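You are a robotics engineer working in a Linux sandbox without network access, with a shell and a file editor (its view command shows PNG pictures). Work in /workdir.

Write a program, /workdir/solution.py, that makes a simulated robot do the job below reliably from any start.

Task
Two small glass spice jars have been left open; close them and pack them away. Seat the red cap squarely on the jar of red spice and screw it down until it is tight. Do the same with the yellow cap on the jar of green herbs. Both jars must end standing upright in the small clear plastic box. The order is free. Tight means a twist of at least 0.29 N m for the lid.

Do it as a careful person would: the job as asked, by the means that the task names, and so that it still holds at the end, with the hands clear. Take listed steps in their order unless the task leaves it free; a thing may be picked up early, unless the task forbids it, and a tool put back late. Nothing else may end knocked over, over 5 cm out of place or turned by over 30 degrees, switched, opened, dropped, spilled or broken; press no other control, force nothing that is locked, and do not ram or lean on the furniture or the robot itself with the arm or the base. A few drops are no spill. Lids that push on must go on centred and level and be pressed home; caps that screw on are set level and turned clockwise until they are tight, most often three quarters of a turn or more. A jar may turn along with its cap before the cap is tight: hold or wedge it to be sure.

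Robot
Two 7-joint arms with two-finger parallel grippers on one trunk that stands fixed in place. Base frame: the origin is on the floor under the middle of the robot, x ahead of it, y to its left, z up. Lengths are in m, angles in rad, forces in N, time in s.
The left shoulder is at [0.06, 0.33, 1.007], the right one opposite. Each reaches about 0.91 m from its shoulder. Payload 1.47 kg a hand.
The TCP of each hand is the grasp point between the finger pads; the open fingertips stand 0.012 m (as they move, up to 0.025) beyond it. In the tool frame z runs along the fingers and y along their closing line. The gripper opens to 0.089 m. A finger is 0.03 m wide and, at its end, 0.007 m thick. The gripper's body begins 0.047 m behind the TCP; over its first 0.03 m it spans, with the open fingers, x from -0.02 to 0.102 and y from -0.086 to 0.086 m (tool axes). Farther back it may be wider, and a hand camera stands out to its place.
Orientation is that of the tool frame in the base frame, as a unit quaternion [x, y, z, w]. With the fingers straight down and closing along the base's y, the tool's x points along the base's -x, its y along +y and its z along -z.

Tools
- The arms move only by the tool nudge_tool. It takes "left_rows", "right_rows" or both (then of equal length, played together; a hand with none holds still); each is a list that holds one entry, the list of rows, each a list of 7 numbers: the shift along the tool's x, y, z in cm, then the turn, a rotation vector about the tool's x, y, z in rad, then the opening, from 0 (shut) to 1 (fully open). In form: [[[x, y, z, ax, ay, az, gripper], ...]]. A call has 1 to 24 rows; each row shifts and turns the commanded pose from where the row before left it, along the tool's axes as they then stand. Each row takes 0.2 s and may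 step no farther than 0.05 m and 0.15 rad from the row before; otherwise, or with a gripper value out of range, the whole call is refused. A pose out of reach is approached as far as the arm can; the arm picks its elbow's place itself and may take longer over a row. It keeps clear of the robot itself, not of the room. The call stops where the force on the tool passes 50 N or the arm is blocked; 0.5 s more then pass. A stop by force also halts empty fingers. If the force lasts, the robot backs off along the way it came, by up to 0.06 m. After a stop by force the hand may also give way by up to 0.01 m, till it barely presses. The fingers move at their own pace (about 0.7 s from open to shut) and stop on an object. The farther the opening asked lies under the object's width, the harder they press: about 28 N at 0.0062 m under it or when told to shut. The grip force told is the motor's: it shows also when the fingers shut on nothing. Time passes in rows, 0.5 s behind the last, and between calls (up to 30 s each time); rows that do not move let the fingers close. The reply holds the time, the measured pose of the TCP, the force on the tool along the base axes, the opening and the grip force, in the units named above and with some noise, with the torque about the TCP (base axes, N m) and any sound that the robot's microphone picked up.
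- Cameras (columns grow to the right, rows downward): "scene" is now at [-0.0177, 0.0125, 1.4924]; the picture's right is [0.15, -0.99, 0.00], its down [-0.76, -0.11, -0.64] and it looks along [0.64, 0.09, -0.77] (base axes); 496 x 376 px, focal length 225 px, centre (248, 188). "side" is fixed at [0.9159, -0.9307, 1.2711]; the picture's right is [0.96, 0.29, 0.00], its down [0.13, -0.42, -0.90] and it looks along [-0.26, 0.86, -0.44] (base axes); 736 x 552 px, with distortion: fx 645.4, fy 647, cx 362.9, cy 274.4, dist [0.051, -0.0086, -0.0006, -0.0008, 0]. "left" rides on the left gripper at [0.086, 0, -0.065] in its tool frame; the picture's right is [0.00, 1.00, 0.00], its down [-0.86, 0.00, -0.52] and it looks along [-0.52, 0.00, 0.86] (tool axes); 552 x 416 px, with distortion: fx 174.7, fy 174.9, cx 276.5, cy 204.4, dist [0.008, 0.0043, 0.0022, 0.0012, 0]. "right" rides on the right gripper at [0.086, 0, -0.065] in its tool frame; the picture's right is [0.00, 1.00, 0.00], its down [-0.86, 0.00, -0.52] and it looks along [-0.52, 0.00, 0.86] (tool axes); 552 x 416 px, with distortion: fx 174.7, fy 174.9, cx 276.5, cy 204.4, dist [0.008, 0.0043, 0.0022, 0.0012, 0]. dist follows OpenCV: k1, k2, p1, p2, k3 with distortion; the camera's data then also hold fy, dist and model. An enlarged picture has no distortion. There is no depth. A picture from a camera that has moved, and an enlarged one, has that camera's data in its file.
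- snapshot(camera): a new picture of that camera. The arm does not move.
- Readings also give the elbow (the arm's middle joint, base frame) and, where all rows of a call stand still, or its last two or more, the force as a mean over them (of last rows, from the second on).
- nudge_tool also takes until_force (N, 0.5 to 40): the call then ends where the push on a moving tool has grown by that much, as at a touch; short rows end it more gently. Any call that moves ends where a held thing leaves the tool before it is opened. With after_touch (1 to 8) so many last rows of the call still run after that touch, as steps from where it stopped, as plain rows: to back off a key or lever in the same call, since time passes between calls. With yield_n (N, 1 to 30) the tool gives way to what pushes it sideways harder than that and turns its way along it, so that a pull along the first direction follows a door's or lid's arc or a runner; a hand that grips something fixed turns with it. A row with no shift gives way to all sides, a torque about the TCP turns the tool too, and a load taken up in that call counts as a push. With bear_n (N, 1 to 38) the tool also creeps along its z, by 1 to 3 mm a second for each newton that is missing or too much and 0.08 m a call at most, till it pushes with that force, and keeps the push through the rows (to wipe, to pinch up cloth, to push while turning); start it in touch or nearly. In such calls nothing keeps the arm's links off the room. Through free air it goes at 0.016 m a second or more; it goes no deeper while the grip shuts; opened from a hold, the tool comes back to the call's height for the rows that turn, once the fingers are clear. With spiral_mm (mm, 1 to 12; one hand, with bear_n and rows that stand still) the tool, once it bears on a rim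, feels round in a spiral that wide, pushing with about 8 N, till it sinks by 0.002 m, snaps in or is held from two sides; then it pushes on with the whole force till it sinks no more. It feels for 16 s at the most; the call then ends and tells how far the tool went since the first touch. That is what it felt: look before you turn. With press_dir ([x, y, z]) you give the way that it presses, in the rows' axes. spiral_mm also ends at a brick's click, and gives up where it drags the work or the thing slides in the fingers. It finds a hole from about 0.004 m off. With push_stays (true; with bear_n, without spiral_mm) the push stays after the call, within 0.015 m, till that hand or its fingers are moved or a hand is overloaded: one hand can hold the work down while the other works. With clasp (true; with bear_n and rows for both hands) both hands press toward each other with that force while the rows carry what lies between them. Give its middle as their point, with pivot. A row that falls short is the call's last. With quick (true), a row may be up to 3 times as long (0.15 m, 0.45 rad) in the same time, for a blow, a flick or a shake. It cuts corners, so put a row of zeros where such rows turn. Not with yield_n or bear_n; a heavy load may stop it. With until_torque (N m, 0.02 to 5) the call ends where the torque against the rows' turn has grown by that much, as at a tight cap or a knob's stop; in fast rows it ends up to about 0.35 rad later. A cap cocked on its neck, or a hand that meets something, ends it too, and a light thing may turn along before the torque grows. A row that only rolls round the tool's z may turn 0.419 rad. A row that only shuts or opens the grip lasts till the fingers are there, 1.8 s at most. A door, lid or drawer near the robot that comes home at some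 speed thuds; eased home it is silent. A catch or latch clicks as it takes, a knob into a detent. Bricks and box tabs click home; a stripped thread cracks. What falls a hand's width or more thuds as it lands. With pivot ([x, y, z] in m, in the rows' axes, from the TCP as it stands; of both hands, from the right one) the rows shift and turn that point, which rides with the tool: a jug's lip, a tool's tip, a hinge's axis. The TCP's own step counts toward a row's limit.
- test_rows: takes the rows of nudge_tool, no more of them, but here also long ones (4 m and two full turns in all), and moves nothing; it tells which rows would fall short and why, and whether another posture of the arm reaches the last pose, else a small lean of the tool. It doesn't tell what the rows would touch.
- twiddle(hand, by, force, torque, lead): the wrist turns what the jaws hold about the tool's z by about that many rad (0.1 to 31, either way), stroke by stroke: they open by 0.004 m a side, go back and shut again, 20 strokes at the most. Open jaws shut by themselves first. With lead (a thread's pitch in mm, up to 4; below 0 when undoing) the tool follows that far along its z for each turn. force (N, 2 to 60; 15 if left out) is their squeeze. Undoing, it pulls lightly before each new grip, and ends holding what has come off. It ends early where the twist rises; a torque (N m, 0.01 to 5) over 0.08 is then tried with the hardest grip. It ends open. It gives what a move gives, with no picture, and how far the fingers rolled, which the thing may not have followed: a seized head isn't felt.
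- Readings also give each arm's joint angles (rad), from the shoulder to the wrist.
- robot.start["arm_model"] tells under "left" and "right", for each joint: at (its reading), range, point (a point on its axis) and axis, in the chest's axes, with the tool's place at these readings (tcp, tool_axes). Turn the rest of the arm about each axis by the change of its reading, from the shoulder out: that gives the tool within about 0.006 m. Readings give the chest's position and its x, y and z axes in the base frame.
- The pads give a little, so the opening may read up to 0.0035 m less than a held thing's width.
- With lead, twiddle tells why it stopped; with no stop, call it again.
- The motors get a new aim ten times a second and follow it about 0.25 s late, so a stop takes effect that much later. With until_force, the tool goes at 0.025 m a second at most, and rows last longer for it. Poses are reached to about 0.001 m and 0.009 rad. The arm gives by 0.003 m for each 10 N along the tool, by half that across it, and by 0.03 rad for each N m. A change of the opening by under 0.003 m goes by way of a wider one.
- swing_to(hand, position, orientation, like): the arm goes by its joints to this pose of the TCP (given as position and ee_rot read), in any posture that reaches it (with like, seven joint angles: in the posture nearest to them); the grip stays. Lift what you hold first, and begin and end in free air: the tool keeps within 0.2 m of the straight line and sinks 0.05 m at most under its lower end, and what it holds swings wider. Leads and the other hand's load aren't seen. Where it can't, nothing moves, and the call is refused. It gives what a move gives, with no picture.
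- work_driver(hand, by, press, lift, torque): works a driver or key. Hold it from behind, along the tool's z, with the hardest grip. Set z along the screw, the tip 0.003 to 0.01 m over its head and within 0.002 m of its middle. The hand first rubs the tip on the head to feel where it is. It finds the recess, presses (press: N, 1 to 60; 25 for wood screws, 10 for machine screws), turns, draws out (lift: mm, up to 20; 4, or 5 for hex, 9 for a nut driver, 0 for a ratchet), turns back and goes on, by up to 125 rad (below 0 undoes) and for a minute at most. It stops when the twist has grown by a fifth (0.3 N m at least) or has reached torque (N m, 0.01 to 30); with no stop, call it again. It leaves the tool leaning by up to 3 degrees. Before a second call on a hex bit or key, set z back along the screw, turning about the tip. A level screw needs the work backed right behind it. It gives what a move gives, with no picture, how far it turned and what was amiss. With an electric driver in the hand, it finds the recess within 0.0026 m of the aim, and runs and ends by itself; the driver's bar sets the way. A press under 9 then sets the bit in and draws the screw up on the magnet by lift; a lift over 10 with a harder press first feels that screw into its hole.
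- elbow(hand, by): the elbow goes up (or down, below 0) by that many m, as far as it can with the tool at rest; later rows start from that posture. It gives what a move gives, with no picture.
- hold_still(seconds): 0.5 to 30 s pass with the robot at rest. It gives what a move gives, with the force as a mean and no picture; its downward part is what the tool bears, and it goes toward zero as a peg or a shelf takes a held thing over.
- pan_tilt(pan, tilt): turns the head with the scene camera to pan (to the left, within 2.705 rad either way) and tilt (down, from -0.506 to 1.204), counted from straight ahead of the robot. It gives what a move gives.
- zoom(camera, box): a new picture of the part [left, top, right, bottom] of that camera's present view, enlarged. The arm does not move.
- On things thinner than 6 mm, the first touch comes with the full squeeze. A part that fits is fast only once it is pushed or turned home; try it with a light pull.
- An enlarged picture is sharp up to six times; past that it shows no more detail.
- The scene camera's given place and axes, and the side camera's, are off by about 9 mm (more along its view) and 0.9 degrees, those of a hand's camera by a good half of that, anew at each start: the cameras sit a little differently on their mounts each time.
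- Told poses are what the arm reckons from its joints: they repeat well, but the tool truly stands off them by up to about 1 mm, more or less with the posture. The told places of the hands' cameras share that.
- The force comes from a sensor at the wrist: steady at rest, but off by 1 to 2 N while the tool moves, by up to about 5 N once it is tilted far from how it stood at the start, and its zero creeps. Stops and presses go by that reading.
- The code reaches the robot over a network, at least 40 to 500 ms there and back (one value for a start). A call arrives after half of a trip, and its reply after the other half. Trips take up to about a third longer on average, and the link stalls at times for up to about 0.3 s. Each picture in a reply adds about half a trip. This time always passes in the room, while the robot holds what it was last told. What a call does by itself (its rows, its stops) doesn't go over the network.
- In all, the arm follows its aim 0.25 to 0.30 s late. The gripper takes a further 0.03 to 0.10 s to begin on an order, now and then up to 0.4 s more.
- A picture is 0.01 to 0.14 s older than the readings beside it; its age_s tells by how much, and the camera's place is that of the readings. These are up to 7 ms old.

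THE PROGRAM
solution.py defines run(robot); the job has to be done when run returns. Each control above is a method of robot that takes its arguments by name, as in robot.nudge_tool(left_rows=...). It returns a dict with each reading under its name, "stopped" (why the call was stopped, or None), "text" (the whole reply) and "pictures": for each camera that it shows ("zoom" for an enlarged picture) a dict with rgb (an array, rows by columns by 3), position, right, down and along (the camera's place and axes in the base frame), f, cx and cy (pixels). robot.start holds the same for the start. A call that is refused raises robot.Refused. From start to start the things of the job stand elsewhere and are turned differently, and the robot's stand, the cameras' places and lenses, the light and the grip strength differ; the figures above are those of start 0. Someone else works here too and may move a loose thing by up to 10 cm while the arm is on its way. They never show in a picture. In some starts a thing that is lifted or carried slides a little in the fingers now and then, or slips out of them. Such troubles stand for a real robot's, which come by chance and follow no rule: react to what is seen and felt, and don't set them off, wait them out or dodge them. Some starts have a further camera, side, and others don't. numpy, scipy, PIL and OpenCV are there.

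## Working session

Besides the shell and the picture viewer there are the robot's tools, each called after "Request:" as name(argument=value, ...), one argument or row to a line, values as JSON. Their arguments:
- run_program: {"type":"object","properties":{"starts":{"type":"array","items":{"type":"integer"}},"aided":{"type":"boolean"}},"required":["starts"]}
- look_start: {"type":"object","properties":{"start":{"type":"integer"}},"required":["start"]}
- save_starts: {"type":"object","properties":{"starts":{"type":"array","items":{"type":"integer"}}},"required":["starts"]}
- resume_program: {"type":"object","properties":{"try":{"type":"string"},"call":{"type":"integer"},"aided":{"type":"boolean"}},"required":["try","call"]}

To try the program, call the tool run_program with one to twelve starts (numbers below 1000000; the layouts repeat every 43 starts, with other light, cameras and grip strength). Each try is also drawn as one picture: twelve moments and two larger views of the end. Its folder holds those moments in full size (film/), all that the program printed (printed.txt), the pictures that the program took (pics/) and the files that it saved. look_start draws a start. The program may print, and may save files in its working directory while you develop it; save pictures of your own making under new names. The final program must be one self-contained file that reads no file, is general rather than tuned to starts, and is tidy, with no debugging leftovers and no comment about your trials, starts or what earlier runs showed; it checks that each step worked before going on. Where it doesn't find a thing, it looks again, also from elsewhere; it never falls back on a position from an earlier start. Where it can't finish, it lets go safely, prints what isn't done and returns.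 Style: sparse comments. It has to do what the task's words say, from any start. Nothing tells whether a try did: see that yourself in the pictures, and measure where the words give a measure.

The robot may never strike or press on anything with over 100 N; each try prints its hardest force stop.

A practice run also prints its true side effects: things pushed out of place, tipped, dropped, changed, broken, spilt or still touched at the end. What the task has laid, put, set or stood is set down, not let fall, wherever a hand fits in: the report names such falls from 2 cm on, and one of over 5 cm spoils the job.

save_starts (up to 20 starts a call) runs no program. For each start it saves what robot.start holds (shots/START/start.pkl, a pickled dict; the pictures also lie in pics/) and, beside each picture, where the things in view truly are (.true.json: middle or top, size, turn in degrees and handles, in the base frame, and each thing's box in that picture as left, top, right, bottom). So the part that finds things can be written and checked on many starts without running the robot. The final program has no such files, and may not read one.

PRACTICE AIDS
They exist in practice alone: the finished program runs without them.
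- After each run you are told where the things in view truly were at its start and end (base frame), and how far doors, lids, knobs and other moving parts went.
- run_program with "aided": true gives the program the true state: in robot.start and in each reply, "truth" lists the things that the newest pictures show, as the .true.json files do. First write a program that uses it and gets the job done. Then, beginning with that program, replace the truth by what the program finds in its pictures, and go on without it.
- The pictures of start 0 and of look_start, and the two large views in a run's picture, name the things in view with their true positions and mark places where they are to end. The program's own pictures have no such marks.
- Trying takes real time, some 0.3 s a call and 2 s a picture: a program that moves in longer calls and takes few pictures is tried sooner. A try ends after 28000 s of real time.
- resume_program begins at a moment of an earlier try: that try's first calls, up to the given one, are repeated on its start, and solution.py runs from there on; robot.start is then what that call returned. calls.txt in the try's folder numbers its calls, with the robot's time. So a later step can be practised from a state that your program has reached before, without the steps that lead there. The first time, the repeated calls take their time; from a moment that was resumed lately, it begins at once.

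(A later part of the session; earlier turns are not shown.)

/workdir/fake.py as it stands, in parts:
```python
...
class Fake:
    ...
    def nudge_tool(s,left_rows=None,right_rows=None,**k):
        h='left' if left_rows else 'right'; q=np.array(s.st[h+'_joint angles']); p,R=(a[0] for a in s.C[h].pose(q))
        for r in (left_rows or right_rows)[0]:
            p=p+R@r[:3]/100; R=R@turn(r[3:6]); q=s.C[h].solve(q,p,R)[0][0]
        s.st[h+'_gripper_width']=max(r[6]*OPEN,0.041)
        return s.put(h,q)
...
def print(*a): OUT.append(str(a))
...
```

```bash
cd /workdir && cat src/c1_view.py && cat src/c2_find.py
```

```text
def ramp(x, zero, one):
    return np.clip((x - zero) / (one - zero), 0, 1)


def hue(a, b):
    """From 0 (red) to 1 (yellow); glare leaves it as it is."""
    return (1 - np.exp(-b)) / np.maximum(np.exp(a) - np.exp(-b), 0.05)


# Colours by log(R/G), log(G/B) and log brightness against the table's.
WOOD = np.array([0.63, 0.30])
COLOURS = {
    "red": lambda a, b, v: ramp(hue(a, b), 0.155, 0.095) * ramp(a + 0.4 * v, 0.25, 0.45) * ramp(v, -1.5, -1.0),
    "glass": lambda a, b, v: ramp(np.hypot(a, b), 0.75, 0.2),
    "yellow": lambda a, b, v: ramp(b - a, 0.0, 0.25) * ramp(a + 0.3 * v, 0.05, 0.17) * ramp(v, -0.7, -0.4),
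    "spice": lambda a, b, v: ramp(a + 0.15 * v, 0.68, 0.82) * ramp(b, 0.12, 0.22) * ramp(v, -1.0, -0.6),
    "herbs": lambda a, b, v: ramp(b - a, 0.12, 0.32) * ramp(a + 0.3 * v, 0.22, 0.1),
    "haze": lambda a, b, v: ramp(a, 0.48, 0.33) * ramp(b, 0.25, 0.15) * ramp(v, -0.9, -0.6) * ramp(v, 0.85, 0.65),
    "label": lambda a, b, v: ramp(a, 0.42, 0.28) * ramp(b, 0.35, 0.22) * ramp(v, -0.8, -0.4),
    "table": lambda a, b, v: ramp(a, 0.33, 0.43) * ramp(a - b, 0.65, 0.52) * ramp(b, 0.08, 0.15) * ramp(v, -1.4, -1.0),
}


class View:
    """One picture with its camera, and the robot's own balls at that moment."""

    def __init__(self, picture, side=None, mount=np.zeros(6), cast=None, own=()):
        self.rgb, self.side = picture["rgb"].astype(np.float32), side
        self.told = np.array(picture["position"]), np.column_stack([picture[k] for k in ("right", "down", "along")])
        self.f = np.array([picture["f"], picture.get("fy", picture["f"])])
        self.centre = np.array([picture["cx"], picture["cy"]]) - 0.5
        self.dist = np.array(picture.get("dist", np.zeros(5)), float)
        self.size = np.array(self.rgb.shape[1::-1])
        self.remount(mount)
        self.open = self.unhidden(own)
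        light = np.log(cv2.GaussianBlur(self.rgb, (0, 0), max(0.7, self.f[0] / 500)) + 4)
        self.tint = np.dstack([light[..., 0] - light[..., 1], light[..., 1] - light[..., 2], light[..., 0]])
        wood = self.woody()
        self.wood = np.median(self.tint[wood], 0) if wood.mean() > 0.03 else np.float32([*WOOD, 4.8])
        self.cast, self.maps = self.wood[:2] - WOOD if cast is None else cast, {}

    def placed(self, mount):
        return self.told[0] + self.told[1] @ mount[:3], self.told[1] @ turn(mount[3:])

    def remount(self, mount):
        self.eye, self.axes = self.placed(mount)

    def project(self, points):
        local = (points - self.eye) @ self.axes
        depth = np.maximum(local[..., 2], 1e-3)
        x, y = np.clip(local[..., 0] / depth, -3, 3), np.clip(local[..., 1] / depth, -3, 3)
        k1, k2, p1, p2, k3 = self.dist
        r = x * x + y * y
        radial = 1 + r * (k1 + r * (k2 + r * k3))
        u = x * radial + 2 * p1 * x * y + p2 * (r + 2 * x * x)
        v = y * radial + 2 * p2 * x * y + p1 * (r + 2 * y * y)
        return np.where(local[..., 2:] > 1e-3, np.stack([u, v], -1) * self.f + self.centre, -100)

    def rays(self, pixels):
        flat = cv2.undistortPoints(((pixels - self.centre) / self.f).reshape(-1, 1, 2), np.eye(3), self.dist)[:, 0]
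        return unit(np.column_stack([flat, np.ones(len(flat))])) @ self.axes.T

    def unhidden(self, own):
        columns, rows = self.size // 4
        pixels = (np.stack(np.meshgrid(np.arange(columns), np.arange(rows)), -1) + 0.5) * self.size / [columns, rows]
        rays, free = self.rays(pixels), np.ones(rows * columns, bool)
        for centres, radii in own:
            offsets = centres - self.eye
            far = np.linalg.norm(offsets, axis=1)
            ahead = (far > radii + 0.012) & (offsets @ self.axes[:, 2] > 0)
            sine = np.minimum((radii[ahead] + 0.004) / far[ahead], 1)
            free &= (rays @ unit(offsets[ahead]).T < np.sqrt(1 - sine ** 2)).all(1)
        return cv2.resize(free.reshape(rows, columns).astype(np.float32), tuple(self.size))

    def read(self, image, pixels):
        flat = pixels.reshape(-1, 2).astype(np.float32)
        padded = np.resize(flat, (len(flat) // 1000 + 1, 1000, 2))
        values = cv2.remap(image, padded, None, cv2.INTER_LINEAR)
        return values.reshape(-1, *image.shape[2:])[:len(flat)].reshape(*pixels.shape[:-1], *image.shape[2:])

    def at(self, image, points):
        return self.read(image, self.project(points))

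    def woody(self):
        red, warm, light = self.tint.transpose(2, 0, 1)
        return (red > 0.38) & (red < 0.95) & (warm > 0.2 * red) & (warm < 0.55) & (light > 3.7) & (self.open > 0.5)

    def colour(self, *names):
        """How well each pixel fits one of the named colours, with the camera's cast taken out."""
        if names not in self.maps:
            tint = (self.tint - np.float32([*self.cast, self.wood[2]])).transpose(2, 0, 1)
            self.maps[names] = np.max([COLOURS[name](*tint) for name in names], 0).astype(np.float32)
        return self.maps[names]


def plane(xs, ys, z):
    return np.stack(np.meshgrid(xs, ys, [z], indexing="ij"), -1)[:, :, 0]


def grain(view, grid):
    """The table's grain as this view shows it on the grid, and where it is shown well."""
    pixels = view.project(grid)
    light = view.read(np.log(view.rgb.sum(2) + 12), pixels)
    offsets = view.eye - grid
    clear = (view.read(view.woody().astype(np.float32), pixels) > 0.9) & (np.linalg.norm(offsets, axis=2) < 0.6)
    weight = ndimage.binary_erosion(clear, iterations=2).astype(np.float32)
    fine, coarse = (cv2.GaussianBlur(light * weight, (0, 0), s) / (cv2.GaussianBlur(weight, (0, 0), s) + 1e-4) for s in (1, 5))
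    return (fine - coarse) * weight, weight


def grain_matches(views, grid, reach):
    """Rays of the same table spots in pairs of views."""
    half, found = 18, []
    edge = half + reach
    grains = [grain(view, grid) for view in views]
    cover = np.array([cv2.blur(weight, (2 * half + 1,) * 2) for _, weight in grains])
    for i in range(edge, grid.shape[0] - edge, half):
        for j in range(edge, grid.shape[1] - edge, half):
            seeing = np.flatnonzero(cover[:, i, j] > 0.85)
            for a, b in ((a, b) for a in seeing for b in seeing if a < b):
                patch = grains[a][0][i - half:i + half + 1, j - half:j + half + 1]
                fit = cv2.matchTemplate(grains[b][0][i - edge:i + edge + 1, j - edge:j + edge + 1], patch, cv2.TM_CCOEFF_NORMED)
                u, v = np.unravel_index(fit.argmax(), fit.shape)
                if fit[u, v] < 0.6 or not (0 < u < 2 * reach and 0 < v < 2 * reach):
                    continue
                slope = np.gradient(fit[u - 1:u + 2, v - 1:v + 2].astype(float))
                cross = (slope[0][1, 2] - slope[0][1, 0]) / 2
                bend = -np.array([[2 * (slope[0][2, 1] - slope[0][1, 1]), cross], [cross, 2 * (slope[1][1, 2] - slope[1][1, 1])]])
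                if np.linalg.eigvalsh(bend)[0] < 1e-3:
                    continue
                shift = np.array([u, v]) - reach + np.linalg.solve(bend, [slope[0][1, 1], slope[1][1, 1]])
                there = grid[i, j] + [*shift * (grid[1, 0, 0] - grid[0, 0, 0]), 0]
                found.append((a, b, (grid[i, j] - views[a].eye) @ views[a].axes, (there - views[b].eye) @ views[b].axes,
                              np.linalg.cholesky(bend / 0.1).T))
    return [np.array(column) for column in zip(*found)]


def calibrate(views, level):
    """How each hand camera sits on its mount, and the table's height, from the grain seen in several views."""
    sides = ("left", "right")
    middle = np.mean([view.eye for view in views], 0)
    span = np.arange(-0.6, 0.6, 0.002)
    x = np.append(np.zeros(12), level)
    spread = np.array(([0.004] * 3 + [0.007] * 3) * 2 + [0.03])
    start = x.copy()

    def mounts(x):
        return {side: x[6 * k:6 * k + 6] for k, side in enumerate(sides)}

    def misfit(x):
        eyes, axes = map(np.array, zip(*(view.placed(mounts(x)[view.side]) for view in views)))
        spots = []
        for index, local in ((a, rays_a), (b, rays_b)):
            rays = np.einsum("nij,nj->ni", axes[index], local)
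            spots.append(eyes[index] + rays * ((x[12] - eyes[index, 2]) / rays[:, 2])[:, None])
        shrink = (middle[2] - level) / (middle[2] - x[12])
        error = np.einsum("nij,nj->ni", weights, (spots[0] - spots[1])[:, :2]) * shrink
        return np.concatenate([error.ravel() / 0.0006, (x - start) / spread])

    for reach, scale in ((14, 3.0), (6, 1.0), (3, 1.0)):
        matches = grain_matches(views, plane(middle[0] + span, middle[1] + span, x[12]), reach)
        if not matches or len(matches[0]) < 60:
            raise Failed("too little of the table is in view to calibrate the cameras")
        a, b, rays_a, rays_b, weights = matches
        x = optimize.least_squares(misfit, x, x_scale=spread, loss="cauchy", f_scale=scale).x
        for view in views:
            view.remount(mounts(x)[view.side])
    return mounts(x), x[12]


def ring(radius, z, half=(0, 0)):
    """A circle, or a rectangle with its corners rounded by the radius."""
    angles = (np.arange(32) + 0.5) * np.pi / 16
    around = np.column_stack([np.cos(angles), np.sin(angles)])
    return np.column_stack([radius * around + np.sign(around) * half, np.full(32, z)])


def drum(radius, low, high):
    return np.vstack([ring(radius, low), ring(radius, high)])


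def lattice(*spans):
    return np.stack(np.meshgrid(*spans, indexing="ij"), -1).reshape(-1, len(spans))


def placed(points, P, R):
    return points @ R.swapaxes(-1, -2) + P[..., None, :]


class Part:
    """A convex solid, the colours along its outline, and spots that show the first of them.

    Its measures take a view and a stack of poses, and give a share and how much of it could be seen.
    """

    def __init__(self, corners, colours, spots):
        self.corners, self.colours, self.spots = corners, colours, spots

    def outline(self, view, P, R):
        """Pixels of the outline at nearby poses, and the pixel step per metre outward."""
        p, axes = P[len(P) // 2], R[len(P) // 2]
        pixels = view.project(placed(self.corners, p, axes))
        hull = cv2.convexHull(pixels.astype(np.float32), returnPoints=False)[:, 0]
        hull = np.append(hull, hull[0])
        sides = np.diff(pixels[hull], axis=0)
        arc = np.append(0, np.cumsum(np.linalg.norm(sides, axis=1) + 1e-9))
        along = (np.arange(64) + 0.5) / 64 * arc[-1]
        points = np.column_stack([np.interp(along, arc, column) for column in self.corners[hull].T])
        outward = unit(sides[np.searchsorted(arc, along) - 1] @ [[0, -1], [1, 0]] + 1e-12)
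        depth = np.maximum((placed(points, p, axes) - view.eye) @ view.axes[:, 2], 0.02)
        return view.project(placed(points, P, R)), outward * view.f[0] / depth[:, None]

    def filled(self, view, P, R):
        pixels = view.project(placed(self.spots, P, R))
        seen = view.read(view.open, pixels)
        return (seen * view.read(view.colour(self.colours[0]), pixels)).mean(1), seen.mean(1)

    def edged(self, view, P, R, blur=0.003, glare=0.0):
        """Glare is how much an edge counts that has none of its colours."""
        pixels, outward = self.outline(view, P, R)
        step = outward * np.maximum(blur, 1.1 / np.linalg.norm(outward, axis=1))[:, None]
        inner, outer = pixels - step, pixels + step
        seen = view.read(view.open, inner) * view.read(view.open, outer)
        change = np.linalg.norm((view.read(view.tint, inner) - view.read(view.tint, outer)) * [1, 1, 0.5], axis=2)
        colour = np.maximum(view.read(view.colour(*self.colours), inner), glare)
        return (seen * colour * change / (change + 0.2)).mean(1), seen.mean(1)

    def alone(self, view, P, R, margin=0.009):
        pixels, outward = self.outline(view, P, R)
        seen = view.read(view.open, pixels + margin * outward)
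        return (seen * (1 - view.read(view.colour(self.colours[0]), pixels + margin * outward))).mean(1), seen.mean(1)


class Rim:
    """The glass ring of an open jar's mouth."""

    def edged(self, view, P, R, blur=0.003, glare=0.0):
        pixel = np.linalg.norm(P[0] + JAR_H * R[0, :, 2] - view.eye) / view.f[0]
        step = 0.0015 + max(blur, 1.5 * pixel)
        inner, on, outer = (view.project(placed(ring(MOUTH_R + d, JAR_H - 0.001), P, R)) for d in (-step, 0, step))
        glass = view.colour("glass")
        ridge = view.read(glass, on) - (view.read(glass, inner) + view.read(glass, outer)) / 2
        seen = view.read(view.open, on)
        return (seen * np.tanh(3 * ridge)).mean(1), seen.mean(1)


def agreement(measure, views, P, R, **options):
    """Mean of a measure over the views that show the poses, near views counting more."""
    total, weight = np.zeros(len(P)), np.full(len(P), 0.15)
    for view in views:
        share, seen = measure(view, P, R, **options)
        near = np.clip(0.35 / np.linalg.norm(P - view.eye, axis=1), 0, 1.5) ** 2
        total, weight = total + near * share, weight + near * seen
    return total / weight


def likeness(parts, views, P, R, blur=0.003):
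    edges = max(np.mean([agreement(part.edged, views, P, R, blur=blur) for part in parts]), 0)
    return np.sqrt(edges * agreement(parts[0].filled, views, P, R) * agreement(parts[0].alone, views, P, R))[0]


def settle(parts, views, poses, x, spread, glare=0.0):
    """Refine the numbers x of a pose on ever finer lattices."""
    x, spread = np.array(x, float), np.array(spread, float)
    size = 7 if np.count_nonzero(spread) < 3 else 5
    steps = lattice(*(np.linspace(-1, 1, size) if free else [0] for free in spread))
    while spread[0] > 0.0003:
        P, R = poses(x + steps * spread)
        blur = np.clip(0.6 * spread[0], 0.001, 0.008)
        x = x + spread * steps[sum(agreement(part.edged, views, P, R, blur=blur, glare=glare) for part in parts).argmax()]
        spread *= 2.8 / size
    return x


def cap_part(colour, low=0.0):
    corners = np.vstack([drum(CAP_R - 0.0003, low + 0.0005, low + CAP_H - 0.002), ring(CAP_R - 0.0018, low + CAP_H)])
    return Part(corners, [colour], np.vstack([ring(0.012, low + CAP_H)[::4], [0, 0, low + CAP_H / 2]]))


class Thing:
    """One of the job's things, and how it was last seen: p is the middle of its foot, R are its axes."""

    SPACING, HALO, CROWDED, TOPPLED = 0.007, 3.0, 0.5, 0.7

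    def __init__(self, name, parts, radius, height, least):
        self.name, self.parts, self.radius, self.height, self.least = name, parts, radius, height, least
        self.p, self.R, self.moves, self.alarms = None, np.eye(3), 0, 0

    middle = property(lambda self: self.p + self.R[:, 2] * self.height / 2)
    tilt = property(lambda self: np.arccos(np.clip(self.R[2, 2], -1, 1)))
    upright = property(lambda self: self.tilt < 0.1)
    lying = property(lambda self: 1.2 < self.tilt < 2)
    tilts = [0]

    def poses(self, X, level):
        """Feet and axes for rows of x and y of its middle, yaw and tilt, as it rests on that level."""
        R = turn(X[:, 2:3] * UP) @ turn(X[:, 3:] * [0, 1, 0])
        rest = self.radius * np.abs(np.sin(X[:, 3])) + self.height / 2 * np.abs(np.cos(X[:, 3]))
        return np.column_stack([X[:, :2], level + rest]) - R[:, :, 2] * self.height / 2, R

    def yaws(self, tilt):
        return COMPASS if np.sin(tilt) > 0.1 else [0]

    def fit(self, views, room, x):
        """The best resting pose near x, and how well it fits the views."""
        level = room.floor(self, np.array([[*x[:2], 0]]))[0]
        spread = [0.012, 0.012, 0.3 * (len(self.yaws(x[3])) > 1), 0.25 * (0.1 < x[3] < 1.5 and len(views) > 1)]
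        x = settle(self.parts, views, lambda X: self.poses(X, level), x, spread)
        P, R = self.poses(x[None], level)
        return likeness(self.parts, views, P, R), P[0], R[0]

    def adopt(self, fit, p, R, demand=1.0):
        if fit > demand * self.least:
            self.p, self.R = p, R
        return fit > demand * self.least

    def shown(self, views, p):
        """For each of its parts at that place, the share of the outline which the best of the views can show."""
        return [max((part.edged(view, p[None], self.R[None])[1][0] for view in views), default=0) for part in self.parts]

    def stance(self):
        return [*self.middle[:2], bearing(self.R[:, 1]) - np.pi / 2, self.tilt]

    def rival(self, views, room):
        """How well it fits another place nearby."""
        fit, p, _ = self.search(views, room, self.tilt, self.p)
        return fit if fit and np.linalg.norm(p - self.p) > 0.02 and min(self.shown(views, p)) > 0.65 else 0

    def confirm(self, views, room):
        """Whether it shows about where it was: clearly, or faintly but nowhere better. Each alarm makes the next harder."""
        found, demand = self.fit(views, room, self.stance()), 0.85 ** min(self.alarms, 2)
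        there = self.adopt(*found, demand) or found[0] > 0.6 * demand * self.least and found[0] > 0.8 * self.rival(views, room)
        self.alarms += not there
        return there

    def strayed(self, views, room):
        """Whether the views show it somewhere else instead."""
        gone = self.fit(views, room, self.stance())[0] < 0.8 * self.least
        elsewhere = gone and self.rival(views, room) > (1.2 + 0.4 * self.alarms) * self.least
        self.alarms += elsewhere
        return elsewhere

    def search(self, views, room, tilt, near=None):
        """Its best fit with that tilt: on all the open table, or within 0.13 m of a place."""
        low, high = room.bounds() if near is None else (near[:2] - 0.13, near[:2] + 0.13)
        X = lattice(*(np.arange(a, b, self.SPACING) for a, b in zip(low, high)))
        X = X[(room.read(room.edge, X) > 0.005) & (room.read(room.bulky, X) < self.CROWDED)]
        X = np.vstack([np.column_stack([X, np.tile([yaw, tilt], (len(X), 1))]) for yaw in self.yaws(tilt)])
        if not len(X):
            return 0, None, None
        P, R = self.poses(X, room.level)
        first = self.parts[0]
        centre = first.spots.mean(0)
        around = Part(None, first.colours, centre + (first.spots[::2] - centre) * [self.HALO, self.HALO, 1])
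        promise = agreement(first.filled, views, P, R) * (1 - agreement(around.filled, views, P, R))
        guesses = []
        while promise.max() > 0.1 and len(guesses) < 30:
            i = promise.argmax()
            guesses.append((likeness(self.parts, views, P[i, None], R[i, None], 0.005), i))
            promise[np.linalg.norm(P - P[i], axis=1) < 0.6 * self.radius] = 0
        return max([self.fit(views, room, X[i]) for _, i in sorted(guesses)[-4:]], key=first_of, default=(0, None, None))

    def find(self, views, room, tilts=(0,), demand=1.0):
        options = [self.search(views, room, tilt) for tilt in tilts]
        return self.adopt(*max(options, key=lambda option: option[0] and self.credit(views, *option)), demand)

    def credit(self, views, fit, p, R):
        """The right tilt fits snugly. Things stay upright more often than not, and nothing rests with a slight lean."""
        snug = agreement(self.parts[0].alone, views, p[None], R[None], margin=0.005)[0]
        return fit * snug * (1 if R[2, 2] > 0.9999 else self.TOPPLED * (R[2, 2] < 0.97))

    def grips(self, lay):
        """Pitch, height and depth of the grips that suit it, the best first: to lay it down, or else to stand it."""
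        if not lay:
            return self.standing_grips() if self.tilt < 2 else []
        if self.tilt > 2:
            return [(pitch - np.pi, self.height - height, depth) for pitch, height, depth in self.standing_grips()]
        return [(side - lean, self.height / 2, 0.014) for lean in (0, 0.45, 0.85) for side in (0, np.pi)]

    def distance(self, points):
        local = (points - self.p) @ self.R
        beside = np.hypot(local[..., 0], local[..., 1]) - self.radius
        beyond = np.abs(local[..., 2] - self.height / 2) - self.height / 2
        return np.hypot(np.maximum(beside, 0), np.maximum(beyond, 0))

    def covers(self, points, margin):
        return self.distance(points) < margin

    def balls(self):
        """Balls that cover it, in its own frame."""
        layers = np.linspace(0.009, self.height - 0.009, int(self.height / 0.02) + 1)
        return np.array([[*p, 0.009] for z in layers for p in ring(self.radius - 0.008, z)[::4]])


class Cap(Thing):
    TOPPLED = 0.93
    tilts = [0, np.pi / 2]

    def __init__(self, colour):
        super().__init__(f"{colour} cap", [cap_part(colour)], CAP_R, CAP_H, 0.45)
        self.colour, self.worn = colour, False

    def find(self, views, room, *options):
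        if self.worn or not super().find(views, room, *options):
            return self.worn
        if self.upright and self.hollow(views, room):
            self.p, self.R = self.p + CAP_H * UP, turn([0, np.pi, 0])
        return True

    def hollow(self, views, room):
        """Upside down, it is darker within its upper rim than on it."""
        rings, shades = np.array([ring(radius, CAP_H) for radius in (0.011, 0.013, 0.0165, 0.018)]), []
        for view in views:
            fit, p, _ = self.fit([view], room, self.stance())
            if fit > 0.5 and self.shown([view], p)[0] > 0.95 and np.linalg.norm(view.eye - p) < 0.45:
                light = view.at(view.tint, p + rings)[..., 2]
                shades.append(np.mean(light[2:].max(0) - light[:2].mean(0)))
        return len(shades) > 0 and np.mean(shades) > 0.05

    def standing_grips(self):
        return [(pitch, 0.0025 + 0.01 * np.sin(pitch) + 0.015 * np.cos(pitch), 0.014) for pitch in (DOWN, 1.15, 0.85, 0.55)]


class Jar(Thing):
    def __init__(self, contents, cap):
        surface = np.vstack([ring(0.01, 0.066)[::4], [0, 0, 0.066]])
        self.body = Part(drum(JAR_R - 0.001, 0.002, 0.067), [contents, "label"], surface)
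        self.top = cap_part(cap.colour, CLOSED_H - CAP_H)
        super().__init__(f"jar of {contents}", [self.body, Rim()], JAR_R, JAR_H, 0.29)
        self.cap, self.tight, self.stowed, self.turned, self.setbacks = cap, False, False, 0.0, 0

    capped = property(lambda self: self.cap.worn)
    tilts = property(lambda self: [0, 0.6, np.pi / 2] if self.tight else [0, np.pi / 2])

    def wear_cap(self, worn):
        self.cap.worn = worn
        if worn:
            self.parts, self.height, self.least, self.cap.p = [self.top, self.body], CLOSED_H, 0.36, None
        else:
            self.parts, self.height, self.least = [self.body, Rim()], JAR_H, 0.29

    def find(self, views, room, *options):
        """A cap that is neither tight nor on the table may sit on the jar."""
        if not self.tight and self.cap.p is None:
            self.wear_cap(True)
            fit, p, R = self.search(views, room, 0)
            if fit > self.cap.least and likeness([self.top], views, p[None], R[None], 0.005) > self.cap.least:
                return self.adopt(fit, p, R)
            self.wear_cap(False)
        return super().find(views, room, *options)

    def standing_grips(self):
        heights = [0.052] if self.lying else [0.068, 0.093] if self.tight else [0.066]
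        grips = [(pitch, height, 0.01) for pitch in (DOWN, 1.15, 0.85, 0.6, 0.42, 0.28) for height in heights]
        return grips + [(0.46, heights[-1], 0.015)]

    def mouth(self, view):
        """The middle of its rim in this close view, by the outline of the cap or of the neck, which is full of lines."""
        span = np.arange(-0.008, 0.0081, 0.0005)
        P = self.p + lattice(span, span, [0])
        R = np.tile(np.eye(3), (len(P), 1, 1))
        if self.capped:
            fit = self.top.edged(view, P, R, 0.0015, 0.7)[0]
        else:
            slope = np.linalg.norm(np.gradient(view.tint, axis=(0, 1)), axis=(0, 3))
            lines = cv2.GaussianBlur(slope / (slope + 0.3), (0, 0), 2)
            pixels, outward = Part(drum(0.0175, 0.0895, JAR_H), None, None).outline(view, P, R)
            fit = (view.read(lines, pixels - 0.002 * outward) - view.read(lines, pixels + 0.002 * outward)).mean(1)
        return P[fit.argmax()] + JAR_H * UP


class Box(Thing):
    SPACING, HALO, CROWDED = 0.015, 2.0, 2.0

    def __init__(self):
        rim, floor = ring(0.02, BOX_H, BOX_RIM - 0.02), ring(0.015, 0.0, BOX_FLOOR - 0.013)
        walls = Part(np.vstack([rim, floor]), ["haze"], (0.7 * rim + 0.3 * floor)[::2] * [0.92, 0.86, 1])
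        super().__init__("box", [walls], BOX_RIM[0], BOX_H, 0.42)

    def yaws(self, tilt):
        return COMPASS[:6]

    def outside(self, points, rise):
        """Signed distance from the walls at that share of their height."""
        corner = np.abs((points - self.p) @ self.R[:, :2]) - BOX_FLOOR - rise * (BOX_RIM - BOX_FLOOR) + 0.015
        return np.linalg.norm(np.maximum(corner, 0), axis=-1) + np.minimum(corner.max(-1), 0) - 0.015

    def distance(self, points):
        height = points[..., 2] - self.p[2]
        wall = np.hypot(self.outside(points, np.clip(height / BOX_H, 0, 1)[..., None]), np.maximum(height - BOX_H, 0))
        return np.minimum(wall, np.hypot(self.outside(points, 1), height - BOX_H))

    def covers(self, points, margin):
        return self.outside(points, 1) < margin
```

```bash
cd /workdir && sed -n '230,243p' runs/030_start33/calls.txt | cut -c1-330; ls runs/030_start33 runs/030_start33/film
```

```text
230 538.7 s snapshot
231 542.1 s nudge_tool
232 544.0 s nudge_tool
233 545.9 s nudge_tool
234 547.2 s nudge_tool
235 548.2 s nudge_tool
236 550.5 s nudge_tool
237 552.2 s nudge_tool
238 553.1 s nudge_tool
239 554.9 s nudge_tool
240 556.8 s nudge_tool
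241 558.5 s nudge_tool
242 561.3 s nudge_tool
243 561.5 s snapshot
runs/030_start33:
calls.txt
film
film.png
log.txt
pics
printed.txt
snaps.pkl
solution.py
w

runs/030_start33/film:
00_0s.png
01_28s.png
02_53s.png
03_110s.png
04_144s.png
05_199s.png
06_246s.png
07_307s.png
08_389s.png
09_559s.png
10_693s.png
11_828s.png
```

```bash
cd /workdir && grep -n -E "^(53[0-9]|54[0-9]|55[0-9]|56[0-9])|t=5[3-6][0-9]" runs/030_start33/log.txt | cut -c1-260 | head -40; cat src/x_log.py | head -70
```

```text
# ---- development logging ----
import time, traceback, pickle
np.set_printoptions(precision=1, suppress=True, linewidth=200)
import os, resource
LIMIT = 1250
def wall():
    open('w', 'w').write('x'); return os.stat('w').st_mtime
DEV = dict(wall={}, n=0, truth=[], link=None, snaps=[])
def say(*a):
    with open('log.txt', 'a') as f: _print(f"[{DEV['link'].last['t']:4.0f} #{DEV['n']} s{len(DEV['snaps']) - 1}]", *a, file=f)
_print = print
def print(*a): say('PRINT', *a); _print(*a)
_call = Link.call
def call(self, name, **k):
    DEV['link'] = self
    if self.last['t'] > LIMIT: raise RuntimeError('dev time limit')
    w0, t0 = wall(), self.last['t']
    try: r = _call(self, name, **k); e = DEV['wall'].setdefault(name, np.zeros(3)); e += [1, wall() - w0, self.last['t'] - t0]
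    except Failed as e:
        say('REFUSED', name, e, [round(x, 2) for x in self.last[k['hand'] + '_joint angles']] if 'like' in k else '', [round(x, 2) for x in k.get('like', [])], k.get('hand')); raise
    DEV['n'] += 1
    if r.get('truth'): DEV['truth'] = r['truth']
    if name == 'snapshot':
        arms = DEV['job'].arms
        DEV['snaps'].append(dict(t=self.last['t'], side=k['camera'], pic=r['pictures'][k['camera']], truth=r.get('truth'), tag=None,
            state={a.side: (a.q, a.width, a.p, a.R, a.mount, a.cast) for a in arms}, level=DEV['job'].room.level))
    if name == 'swing_to' and np.abs(np.array(k['like']) - r[k['hand'] + '_joint angles']).max() > 0.3:
        say('POSTURE', k['hand'], [round(x, 2) for x in k['like']], [round(x, 2) for x in r[k['hand'] + '_joint angles']])
    extra = [l for l in r['text'].split('\n') if l and not any(l.startswith(x) for x in ('t:', 'left_', 'right_', 'chest', 'head', 'truth', 'stops so far')) and 'allow a turn' not in l and 'changed by as much' not in l and 'torque grew' not in l and 'it sank' not in l and name != 'snapshot']
    if extra: say('   text', name, [e[:170] for e in extra])
    return r
Link.call = call
def true_of(thing, near):
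    key = {'jar of spice': 'paprika', 'jar of herbs': 'oregano', 'box': 'food box'}.get(thing.name, 'lid')
    c = [t for t in DEV['truth'] if t['name'].startswith(key) and 'centre' in t]
    c.sort(key=lambda t: np.linalg.norm(np.array(t['centre']) - near))
    return c[0] if c else None
def err(thing, p, R=np.eye(3)):
    t = true_of(thing, p) if p is not None else None
    if t is None: return '-'
    if isinstance(thing, Box): return f"{(p - t['centre'])[:2] * 1000} yaw {(np.degrees(bearing(R[:, 0])) - t['yaw'] + 90) % 180 - 90:.1f}"
    h = CAP_H if isinstance(thing, Cap) else JAR_H
    return f"{(p + R[:, 2] * h / 2 - t['centre']) * 1000} tilt {t['tilt']}/{np.degrees(np.arccos(min(R[2, 2], 1))):.0f}"
_likeness = likeness
def likeness(*a):
    r = _likeness(*a); DEV['fit'] = r; return r
_adopt = Thing.adopt
def adopt(self, fit, *a):
    DEV['fit'] = fit; return _adopt(self, fit, *a)
Thing.adopt = adopt
def wrap_(cls, name, after=None, before=None):
    f = getattr(cls, name)
    def g(self, *a, **k):
        t = time.process_time()
        if before: before(self, *a, **k)
        r = f(self, *a, **k)
        if after:
            m = after(self, r, *a, **k)
            if m: say(name, m, f'({time.process_time() - t:.0f}s)' if time.process_time() - t > 4 else '')
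        return r
    setattr(cls, name, g)
def tag(*a): DEV['snaps'][-1]['tag'] = a
wrap_(Thing, 'confirm', lambda s, r, v, room: f"{s.name} {'' if r else 'FALSE '}{DEV['fit']:.2f} {err(s, s.p, s.R)}", lambda s, v, room: tag('confirm', s.name, getattr(s, 'capped', False), s.p))
wrap_(Thing, 'strayed', lambda s, r, v, room: r and f"{s.name} {err(s, s.p, s.R)}")
wrap_(Thing, 'find', lambda s, r, v, room, *a: type(s) is not Jar and f"{s.name} {'' if r else 'FALSE '}{DEV['fit']:.2f} {err(s, s.p, s.R)}")
wrap_(Jar, 'find', lambda s, r, v, room, *a: f"{s.name}{'*' * int(s.capped)} {'' if r else 'FALSE '}{DEV['fit']:.2f} {err(s, s.p, s.R)}")
wrap_(Jar, 'mouth', lambda s, r, v: (DEV.update(mouth=r), f"{err(s, r - JAR_H * UP)} body {(r - JAR_H * UP - s.p) * 1000}")[1], lambda s, v: tag('mouth', s.name, s.p))
wrap_(Load, 'refit', lambda s, r, arm, v: f"{s.thing.name} {DEV['fit']:.2f} d {(s.p - DEV['lp']) * 1000} err {DEV['e0']} -> {err(s.thing, *s.pose(*arm.here))}",
```

```bash
cd /workdir && cat src/e_look.py
```

```text
class Scout:
    """Looks at the table with the hands' cameras."""

    def __init__(self, link, arms, things):
        self.link, self.arms, self.things = link, arms, things
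        self.room = Room(USUAL_TABLE, things)
        self.planner, self.focus = Planner(self.room), None

    def view(self, arm, picture=None):
        """A new view of the table; what the arms hide is left out."""
        picture = picture or self.link.call("snapshot", camera=arm.side)["pictures"][arm.side]
        view = View(picture, arm.side, arm.mount, arm.cast, [each.shape() for each in self.arms])
        self.room.carve(view)
        return view

    def close_up(self, arm):
        """A new view of what is between the fingers."""
        return View(self.link.call("snapshot", camera=arm.side)["pictures"][arm.side], arm.side, arm.mount, arm.cast)

    def check(self, views, thing, expected):
        """Make sure that the thing stands about where expected, and that nothing near it has been moved."""
        self.focus = expected
        in_view = thing.shown(views, thing.p)[0] > 0.5
        if in_view and not (thing.confirm(views, self.room) and np.linalg.norm(thing.p - expected) < 0.018):
            raise Failed(f"the {thing.name} is not where it was")
        for other in self.near(thing.p):
            if not any(arm.holds() and other.covers(arm.p, 0.01) for arm in self.arms) and other.strayed(views, self.room):
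                raise Failed(f"the {other.name} has been moved")

    def near(self, place):
        return [thing for thing in self.things if thing.p is not None and np.linalg.norm(thing.p - place) < 0.25]

    def park(self, arm):
        side = np.sign(arm.shoulder[1])
        places = [arm.shoulder + offset for offset in ([0.26, 0.08 * side, 0.10], [0.30, 0.12 * side, 0.12])]
        if min(np.linalg.norm(arm.p - place) for place in places) > 0.02:
            paths = [[(place, facing(azimuth, DOWN))] for place in places for azimuth in COMPASS]
            self.planner.travel(arm, self.planner.plans(arm, paths, [(arm.hand(), ())]))

    def look_at(self, arm, target, aside, pitch, distance):
        """A view of the target from about this direction, counted from the shoulder's, in a list; none if out of reach."""
        self.park(arm.other)
        radial = bearing(target - arm.shoulder)
        choices = lattice([0, -0.3, 0.3, -0.6, 0.6], [0, -0.17, 0.17], [0, 0.06, 0.12, 0.2])
        axes = [facing(radial + aside + yaw, pitch + lean) for yaw, lean, _ in choices]
        paths = [[(target - back * heading(radial) - R @ (distance * GAZE + CAMERA), R)] for R, back in zip(axes, choices[:, 2])]
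        plans = self.planner.plans(arm, paths, [(arm.hand(), ())], -np.abs(choices) @ [1, 1.4, 3])
        try:
            self.planner.travel(arm, [plan for plan in plans if plan.ease > 0.5])
        except Blocked:
            return []
        return [self.view(arm)]

    def reachable(self, arm):
        return self.room.wood() & (np.linalg.norm((self.room.grid - arm.shoulder)[..., :2], axis=2) < 0.85)

    def look_further(self, arm):
        """A view of the part of the table that has been seen least."""
        wanted = ndimage.binary_erosion(self.reachable(arm), iterations=8)
        cover = np.where(wanted, ndimage.uniform_filter(self.room.cover, 17), np.inf)
        return self.look_at(arm, self.room.grid.reshape(-1, 3)[cover.argmin()], 0, 0.8, 0.4) if wanted.any() else []

    def survey(self):
        pictures = self.link.robot.start["pictures"]
        views = [self.view(arm, pictures[arm.side]) for arm in self.arms]
        self.room.carve(View(pictures["scene"]))
        for arm in self.arms[::-1]:
            middle = self.room.grid[self.reachable(arm)].mean(0)
            for direction in ((1.3, 0.84, 0.40), (0, 0.96, 0.42), (-1.3, 0.84, 0.40), (np.pi, DOWN, 0.38)):
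                views += self.look_at(arm, middle, *direction)
            views += self.look_further(arm)
        mounts, level = calibrate(views, self.room.level)
        self.room = self.planner.room = Room(level, self.things)
        for arm in self.arms:
            own = [view for view in views if view.side == arm.side]
            arm.mount, arm.cast = mounts[arm.side], np.median([view.cast for view in own], 0)
            for view in own:
                view.cast, view.maps = arm.cast, {}
                self.room.carve(view)
        self.room.update()
        for thing in self.things:
            thing.find(views, self.room)
        self.room.update()

    def nearest(self, place):
        return min(self.arms, key=lambda arm: np.linalg.norm(arm.shoulder - place))

    def look_around(self, place):
        arm = self.nearest(place)
        return sum((self.look_at(arm, place, *way) for way in ((0.8, 1.0, 0.32), (-0.8, 1.0, 0.32), (np.pi, DOWN, 0.32))), [])

    def tour(self, place):
        """Ever more views: first about the place, if there is one, then of all the table, then from other sides."""
        if place is not None:
            yield self.look_around(place)
        self.room.cover[self.room.edge > 0] = 1e-3
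        for arm in self.arms * 2:
            yield self.look_further(arm) + self.look_further(arm)

    def seek(self, missing):
        """Look until the missing things, and all near the place last worked at, are found anew, upright or not."""
        near = [] if self.focus is None else self.near(self.focus)
        sought = lost = [thing for thing in self.things if thing in missing + near]
        views = []
        for more, demand in zip(self.tour(self.focus), (1.2, 1.15, 1.1, 1.05, 1.0)):
            views += more
            self.room.update()
            if len(views) > 1:
                lost = [thing for thing in lost if not thing.find(views, self.room, thing.tilts, demand)]
            if not lost:
                break
        for thing in lost:
            thing.p = None
        self.room.update()
        for thing in [thing for thing in sought if thing.p is not None]:
            far = self.focus is None or np.linalg.norm(thing.p - self.focus) > 0.15
            if not thing.upright or (far and thing in missing):
                thing.find(self.look_around(thing.middle), self.room, thing.tilts)
        self.room.update()
```

```bash
cd /workdir && grep -n -E "^\[ ?5[2-6][0-9]" runs/030_start33/log.txt | cut -c1-260 | head -40; sed -n 1,60p src/a_kin.py; cat mk.sh
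```

```text
49:[ 533 #228 s35] confirm jar of spice 0.47 [ 1.3 -1.  -0.2] tilt 0/0 
50:[ 538 #230 s36] confirm jar of spice 0.55 [ 3.3 -2.5 -0.2] tilt 0/0 
51:[ 544 #232 s36] take jar of spice left pitch 66 z 75 move 14cm lift 2 ease 1.00 w 0.0425 F 21.0 force [-0.5  0.3 -0.1] 
52:[ 555 #239 s36] lower True z 87.2 
53:[ 561 #243 s37] confirm jar of spice FALSE 0.00 [ 30.  -15.   27.8] tilt 90/0 
54:[ 561 #243 s37] PRINT Looking again: the jar of spice is not where it was.
"""Screws the caps onto two spice jars and stands the jars in the box.

The hands' cameras survey the table. One hand then holds a jar while the other seats its cap and turns it
until the wrist feels it tight. After any step that fails, the hands are freed and the things are sought anew.
"""
import cv2
import numpy as np
from scipy import ndimage, optimize, spatial
from scipy.spatial.transform import Rotation

UP = np.array([0.0, 0.0, 1.0])
DOWN = np.pi / 2
COMPASS = np.arange(12) * np.pi / 6
OPEN = 0.089
CAMERA = np.array([0.086, 0.0, -0.065])
GAZE = np.array([-0.24, 0.0, 0.97])

USUAL_TABLE = 0.76
JAR_R, JAR_H, MOUTH_R, CLOSED_H = 0.0215, 0.100, 0.0152, 0.104
CAP_R, CAP_H = 0.0195, 0.018
BOX_RIM, BOX_FLOOR, BOX_H, BOX_BASE = np.array([0.081, 0.045]), np.array([0.065, 0.029]), 0.061, 0.004


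def first_of(option):
    return option[0]


def unit(v):
    return v / np.linalg.norm(v, axis=-1, keepdims=True)


def turn(vector):
    return Rotation.from_rotvec(vector).as_matrix()


def turn_of(matrix):
    return Rotation.from_matrix(matrix).as_rotvec()


def heading(angle):
    return np.array([np.cos(angle), np.sin(angle), 0.0])


def bearing(v):
    return np.arctan2(v[1], v[0])


def wrap(angle):
    return (angle + np.pi) % (2 * np.pi) - np.pi


def facing(azimuth, pitch):
    """Tool axes with the fingers pointing along azimuth, pitched down, closing level."""
    z = np.cos(pitch) * heading(azimuth) - np.sin(pitch) * UP
    y = heading(azimuth - np.pi / 2)
    return np.column_stack([np.cross(y, z), y, z])


def line(a, b, n, radius):
    return [[*p, radius] for p in np.linspace(a, b, n)]
#!/bin/sh
cd /workdir
P="src/a_kin.py src/b_arm.py src/c1_view.py src/c2_find.py src/c3_room.py src/d_plan.py src/e_look.py src/f_job.py"
if [ "$1" = final ]; then cat $P > solution.py; else cat $P src/x_log.py > solution.py; fi
python3 -m py_compile solution.py && wc -l solution.py
```

```bash
cd /workdir && cat > probe.py <<'EOF'
import numpy as np, pickle
def run(robot):
    s=robot.start
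    print(s['left_position'], s['left_ee_rot'], s['left_gripper_width'], s['left_force'], s['left_ft_torque'])
    out=[]
    for cam in ('left','right','scene'):
        r=robot.snapshot(camera=cam)
        out.append(r)
        print(cam,[t for t in r.get('truth',[]) if t['name'].startswith('papr')])
    r=robot.hold_still(seconds=0.5)
    print(r['left_force'], r['left_ft_torque'])
    pickle.dump(out,open('probe.pkl','wb'))
EOF
cp probe.py solution.py
```

```text
(no output)
```

Request:
resume_program(
  try="030_start33",
  call=239,
  aided=true,
)

```text
start 33: the program ran to its end; ended at 557 s after 4 calls; force stops 0; side effects: spice jar is still touched; picture: runs/032_start33/film.png
truly, at the start (base frame, m): paprika jar middle [0.733, -0.092, 0.81], turned 68.0 degrees; oregano jar middle [0.513, 0.059, 0.81], turned 26.0 degrees; food box top [0.943, -0.278, 0.764], turned -15.0 degrees; lid middle [0.431, 0.12, 0.769], turned -45.0 degrees; lid middle [0.644, -0.106, 0.769], turned -45.0 degrees
truly, at the end (base frame, m): paprika jar middle [0.656, 0.017, 0.81], turned 72.0 degrees; oregano jar middle [0.96, -0.28, 0.814], turned -15.0 degrees; food box top [0.943, -0.278, 0.764], turned -15.0 degrees; lid middle [0.644, -0.106, 0.769], turned -45.0 degrees; left table drawer middle [0.636, 0.07, 0.661], slid to 0.0 (shut 0.0, open 0.32); glass pan lid middle [0.838, 0.145, 0.796], turned -15.0 degrees; serving plate middle [0.619, 0.371, 0.772], turned -45.0 degrees; less heat key middle [1.001, -0.131, 0.822], slid to -0.0 (shut 0.0, open 0.002); dial middle [0.839, 0.394, 0.808], turned to 0.0 degrees (shut 0.0, open 355.0); kitchen timer middle [0.839, 0.394, 0.777], turned -33.0 degrees; food box middle [0.943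, -0.278, 0.79], turned -15.0 degrees; lid middle [0.96, -0.28, 0.859], turned -113.0 degrees
truly, parts that move: less heat key slides from 0 (shut) to 2 (open) mm: -0 at the start, -0 to -0 on the way, -0 at the end; left table drawer slides from 0 (shut) to 320 (open) mm: 0 at the start, 0 to 0 on the way, 0 at the end; dial turns from 0 (shut) to 355 (open) degrees: 0 at the start, 0 to 0 on the way, 0 at the end; more heat key slides from 0 (shut) to 2 (open) mm: -0 at the start, -0 to -0 on the way, -0 at the end; hob power key slides from 0 (shut) to 2 (open) mm: -0 at the start, -0 to -0 on the way, -0 at the end
[0.6464, 0.0231, 0.8469] [0.945, -0.253, 0.201, 0.055] 0.0417 [-0.5, 0.7, -0.1] [-0.08, -0.05, -0.03]
left [{'name': 'paprika jar', 'centre': [0.656, 0.017, 0.81], 'size': [0.043, 0.043, 0.1], 'yaw': 72.0, 'tilt': 34, 'foot_top_z': [0.754, 0.866]}]
right [{'name': 'paprika jar', 'centre': [0.656, 0.017, 0.81], 'size': [0.043, 0.043, 0.1], 'yaw': 72.0, 'tilt': 34, 'foot_top_z': [0.754, 0.866]}]
scene [{'name': 'paprika jar', 'centre': [0.656, 0.017, 0.81], 'size': [0.043, 0.043, 0.1], 'yaw': 72.0, 'tilt': 34, 'foot_top_z': [0.754, 0.866]}]
[-0.2, 0.5, 0.0] [-0.04, -0.03, -0.03]
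```

```bash
cd /workdir && ls runs/032_start33/pics && python3 - <<'EOF'
import cv2, numpy as np, glob
a=cv2.imread(glob.glob('runs/032_start33/pics/*left.png')[-1]); b=cv2.imread(sorted(glob.glob('runs/032_start33/pics/*right.png'))[-1])
a=cv2.resize(a[130:370,156:396],(720,720),interpolation=cv2.INTER_CUBIC)
b=cv2.resize(b,(955,720))
cv2.imwrite('v/a.png',np.hstack([a,b]))
EOF
```

```text
280_left.json
280_left.png
281_right.json
281_right.png
282_scene.json
282_scene.png
```

View /workdir/v/a.png

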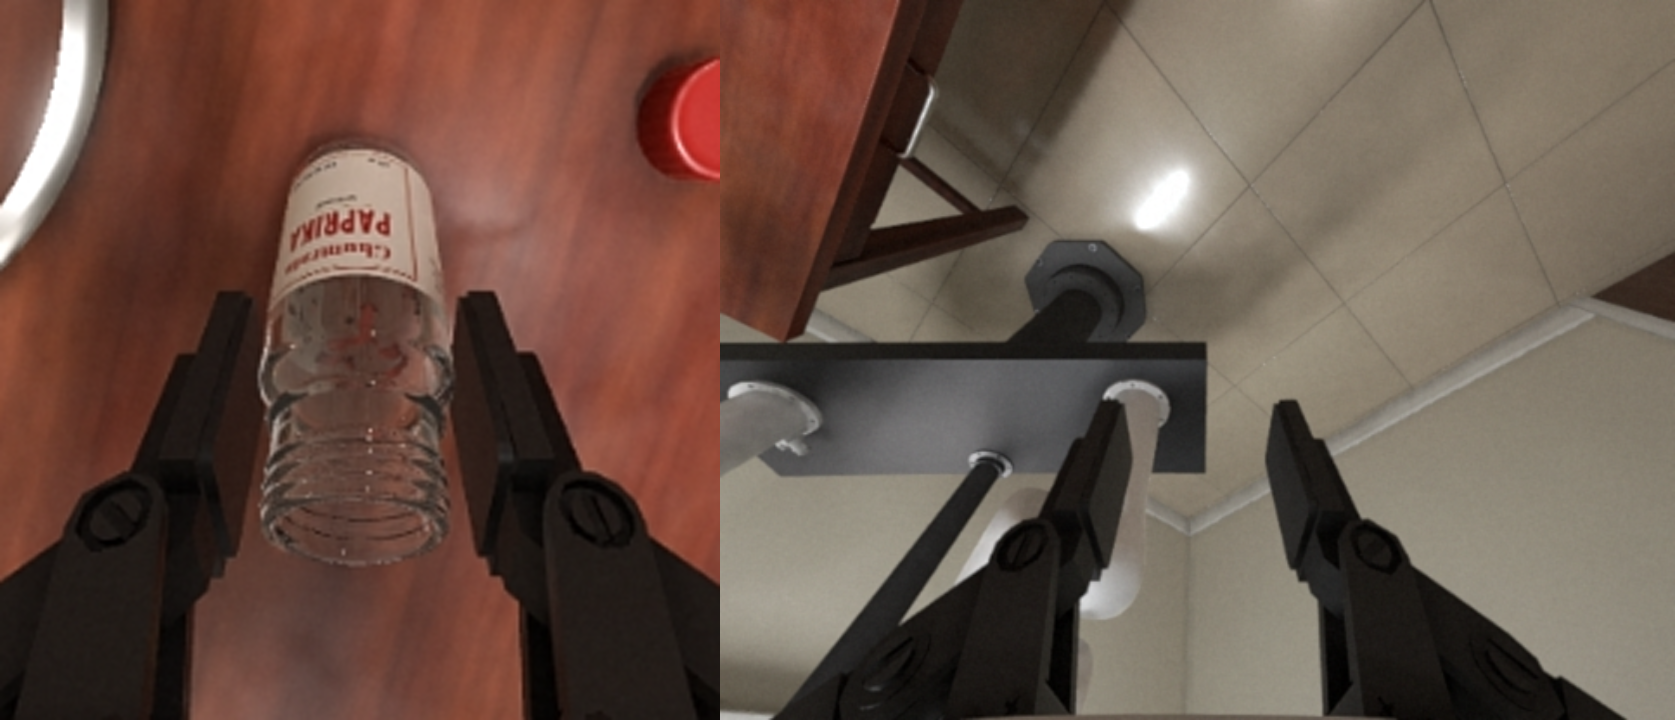

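```bash
cd /workdir && cat > probe.py <<'EOF'
import numpy as np, pickle
from scipy.spatial.transform import Rotation
np.set_printoptions(precision=4,suppress=True,linewidth=200)
def run(robot):
    r=robot.start; out=[]
    R=Rotation.from_quat(r['left_ee_rot']).as_matrix()
    h=R[:,2]*[1,1,0]; h/=np.linalg.norm(h)
    def look():
        r=robot.snapshot(camera='left'); out.append(r)
        t=[t for t in r.get('truth',[]) if t['name'].startswith('papr')][0]
        print('   ',t['centre'],t['tilt'])
    def go(d,g=0,n=2,**k):
        r=robot.nudge_tool(left_rows=[[[*(100*d@R/n).tolist(),0,0,0,g]]*n],**k)
        print(r['left_position'],r['left_gripper_width'],r['left_gripper_force'],r['left_force'],r['left_ft_torque'],r['stopped'])
    look()
    for i in range(13):
        go(0.008*h); look()
    for i in range(8):
        go(-0.008*h); look()
    pickle.dump(out,open('probe.pkl','wb'))
EOF
cp probe.py solution.py
```

```text
(no output)
```

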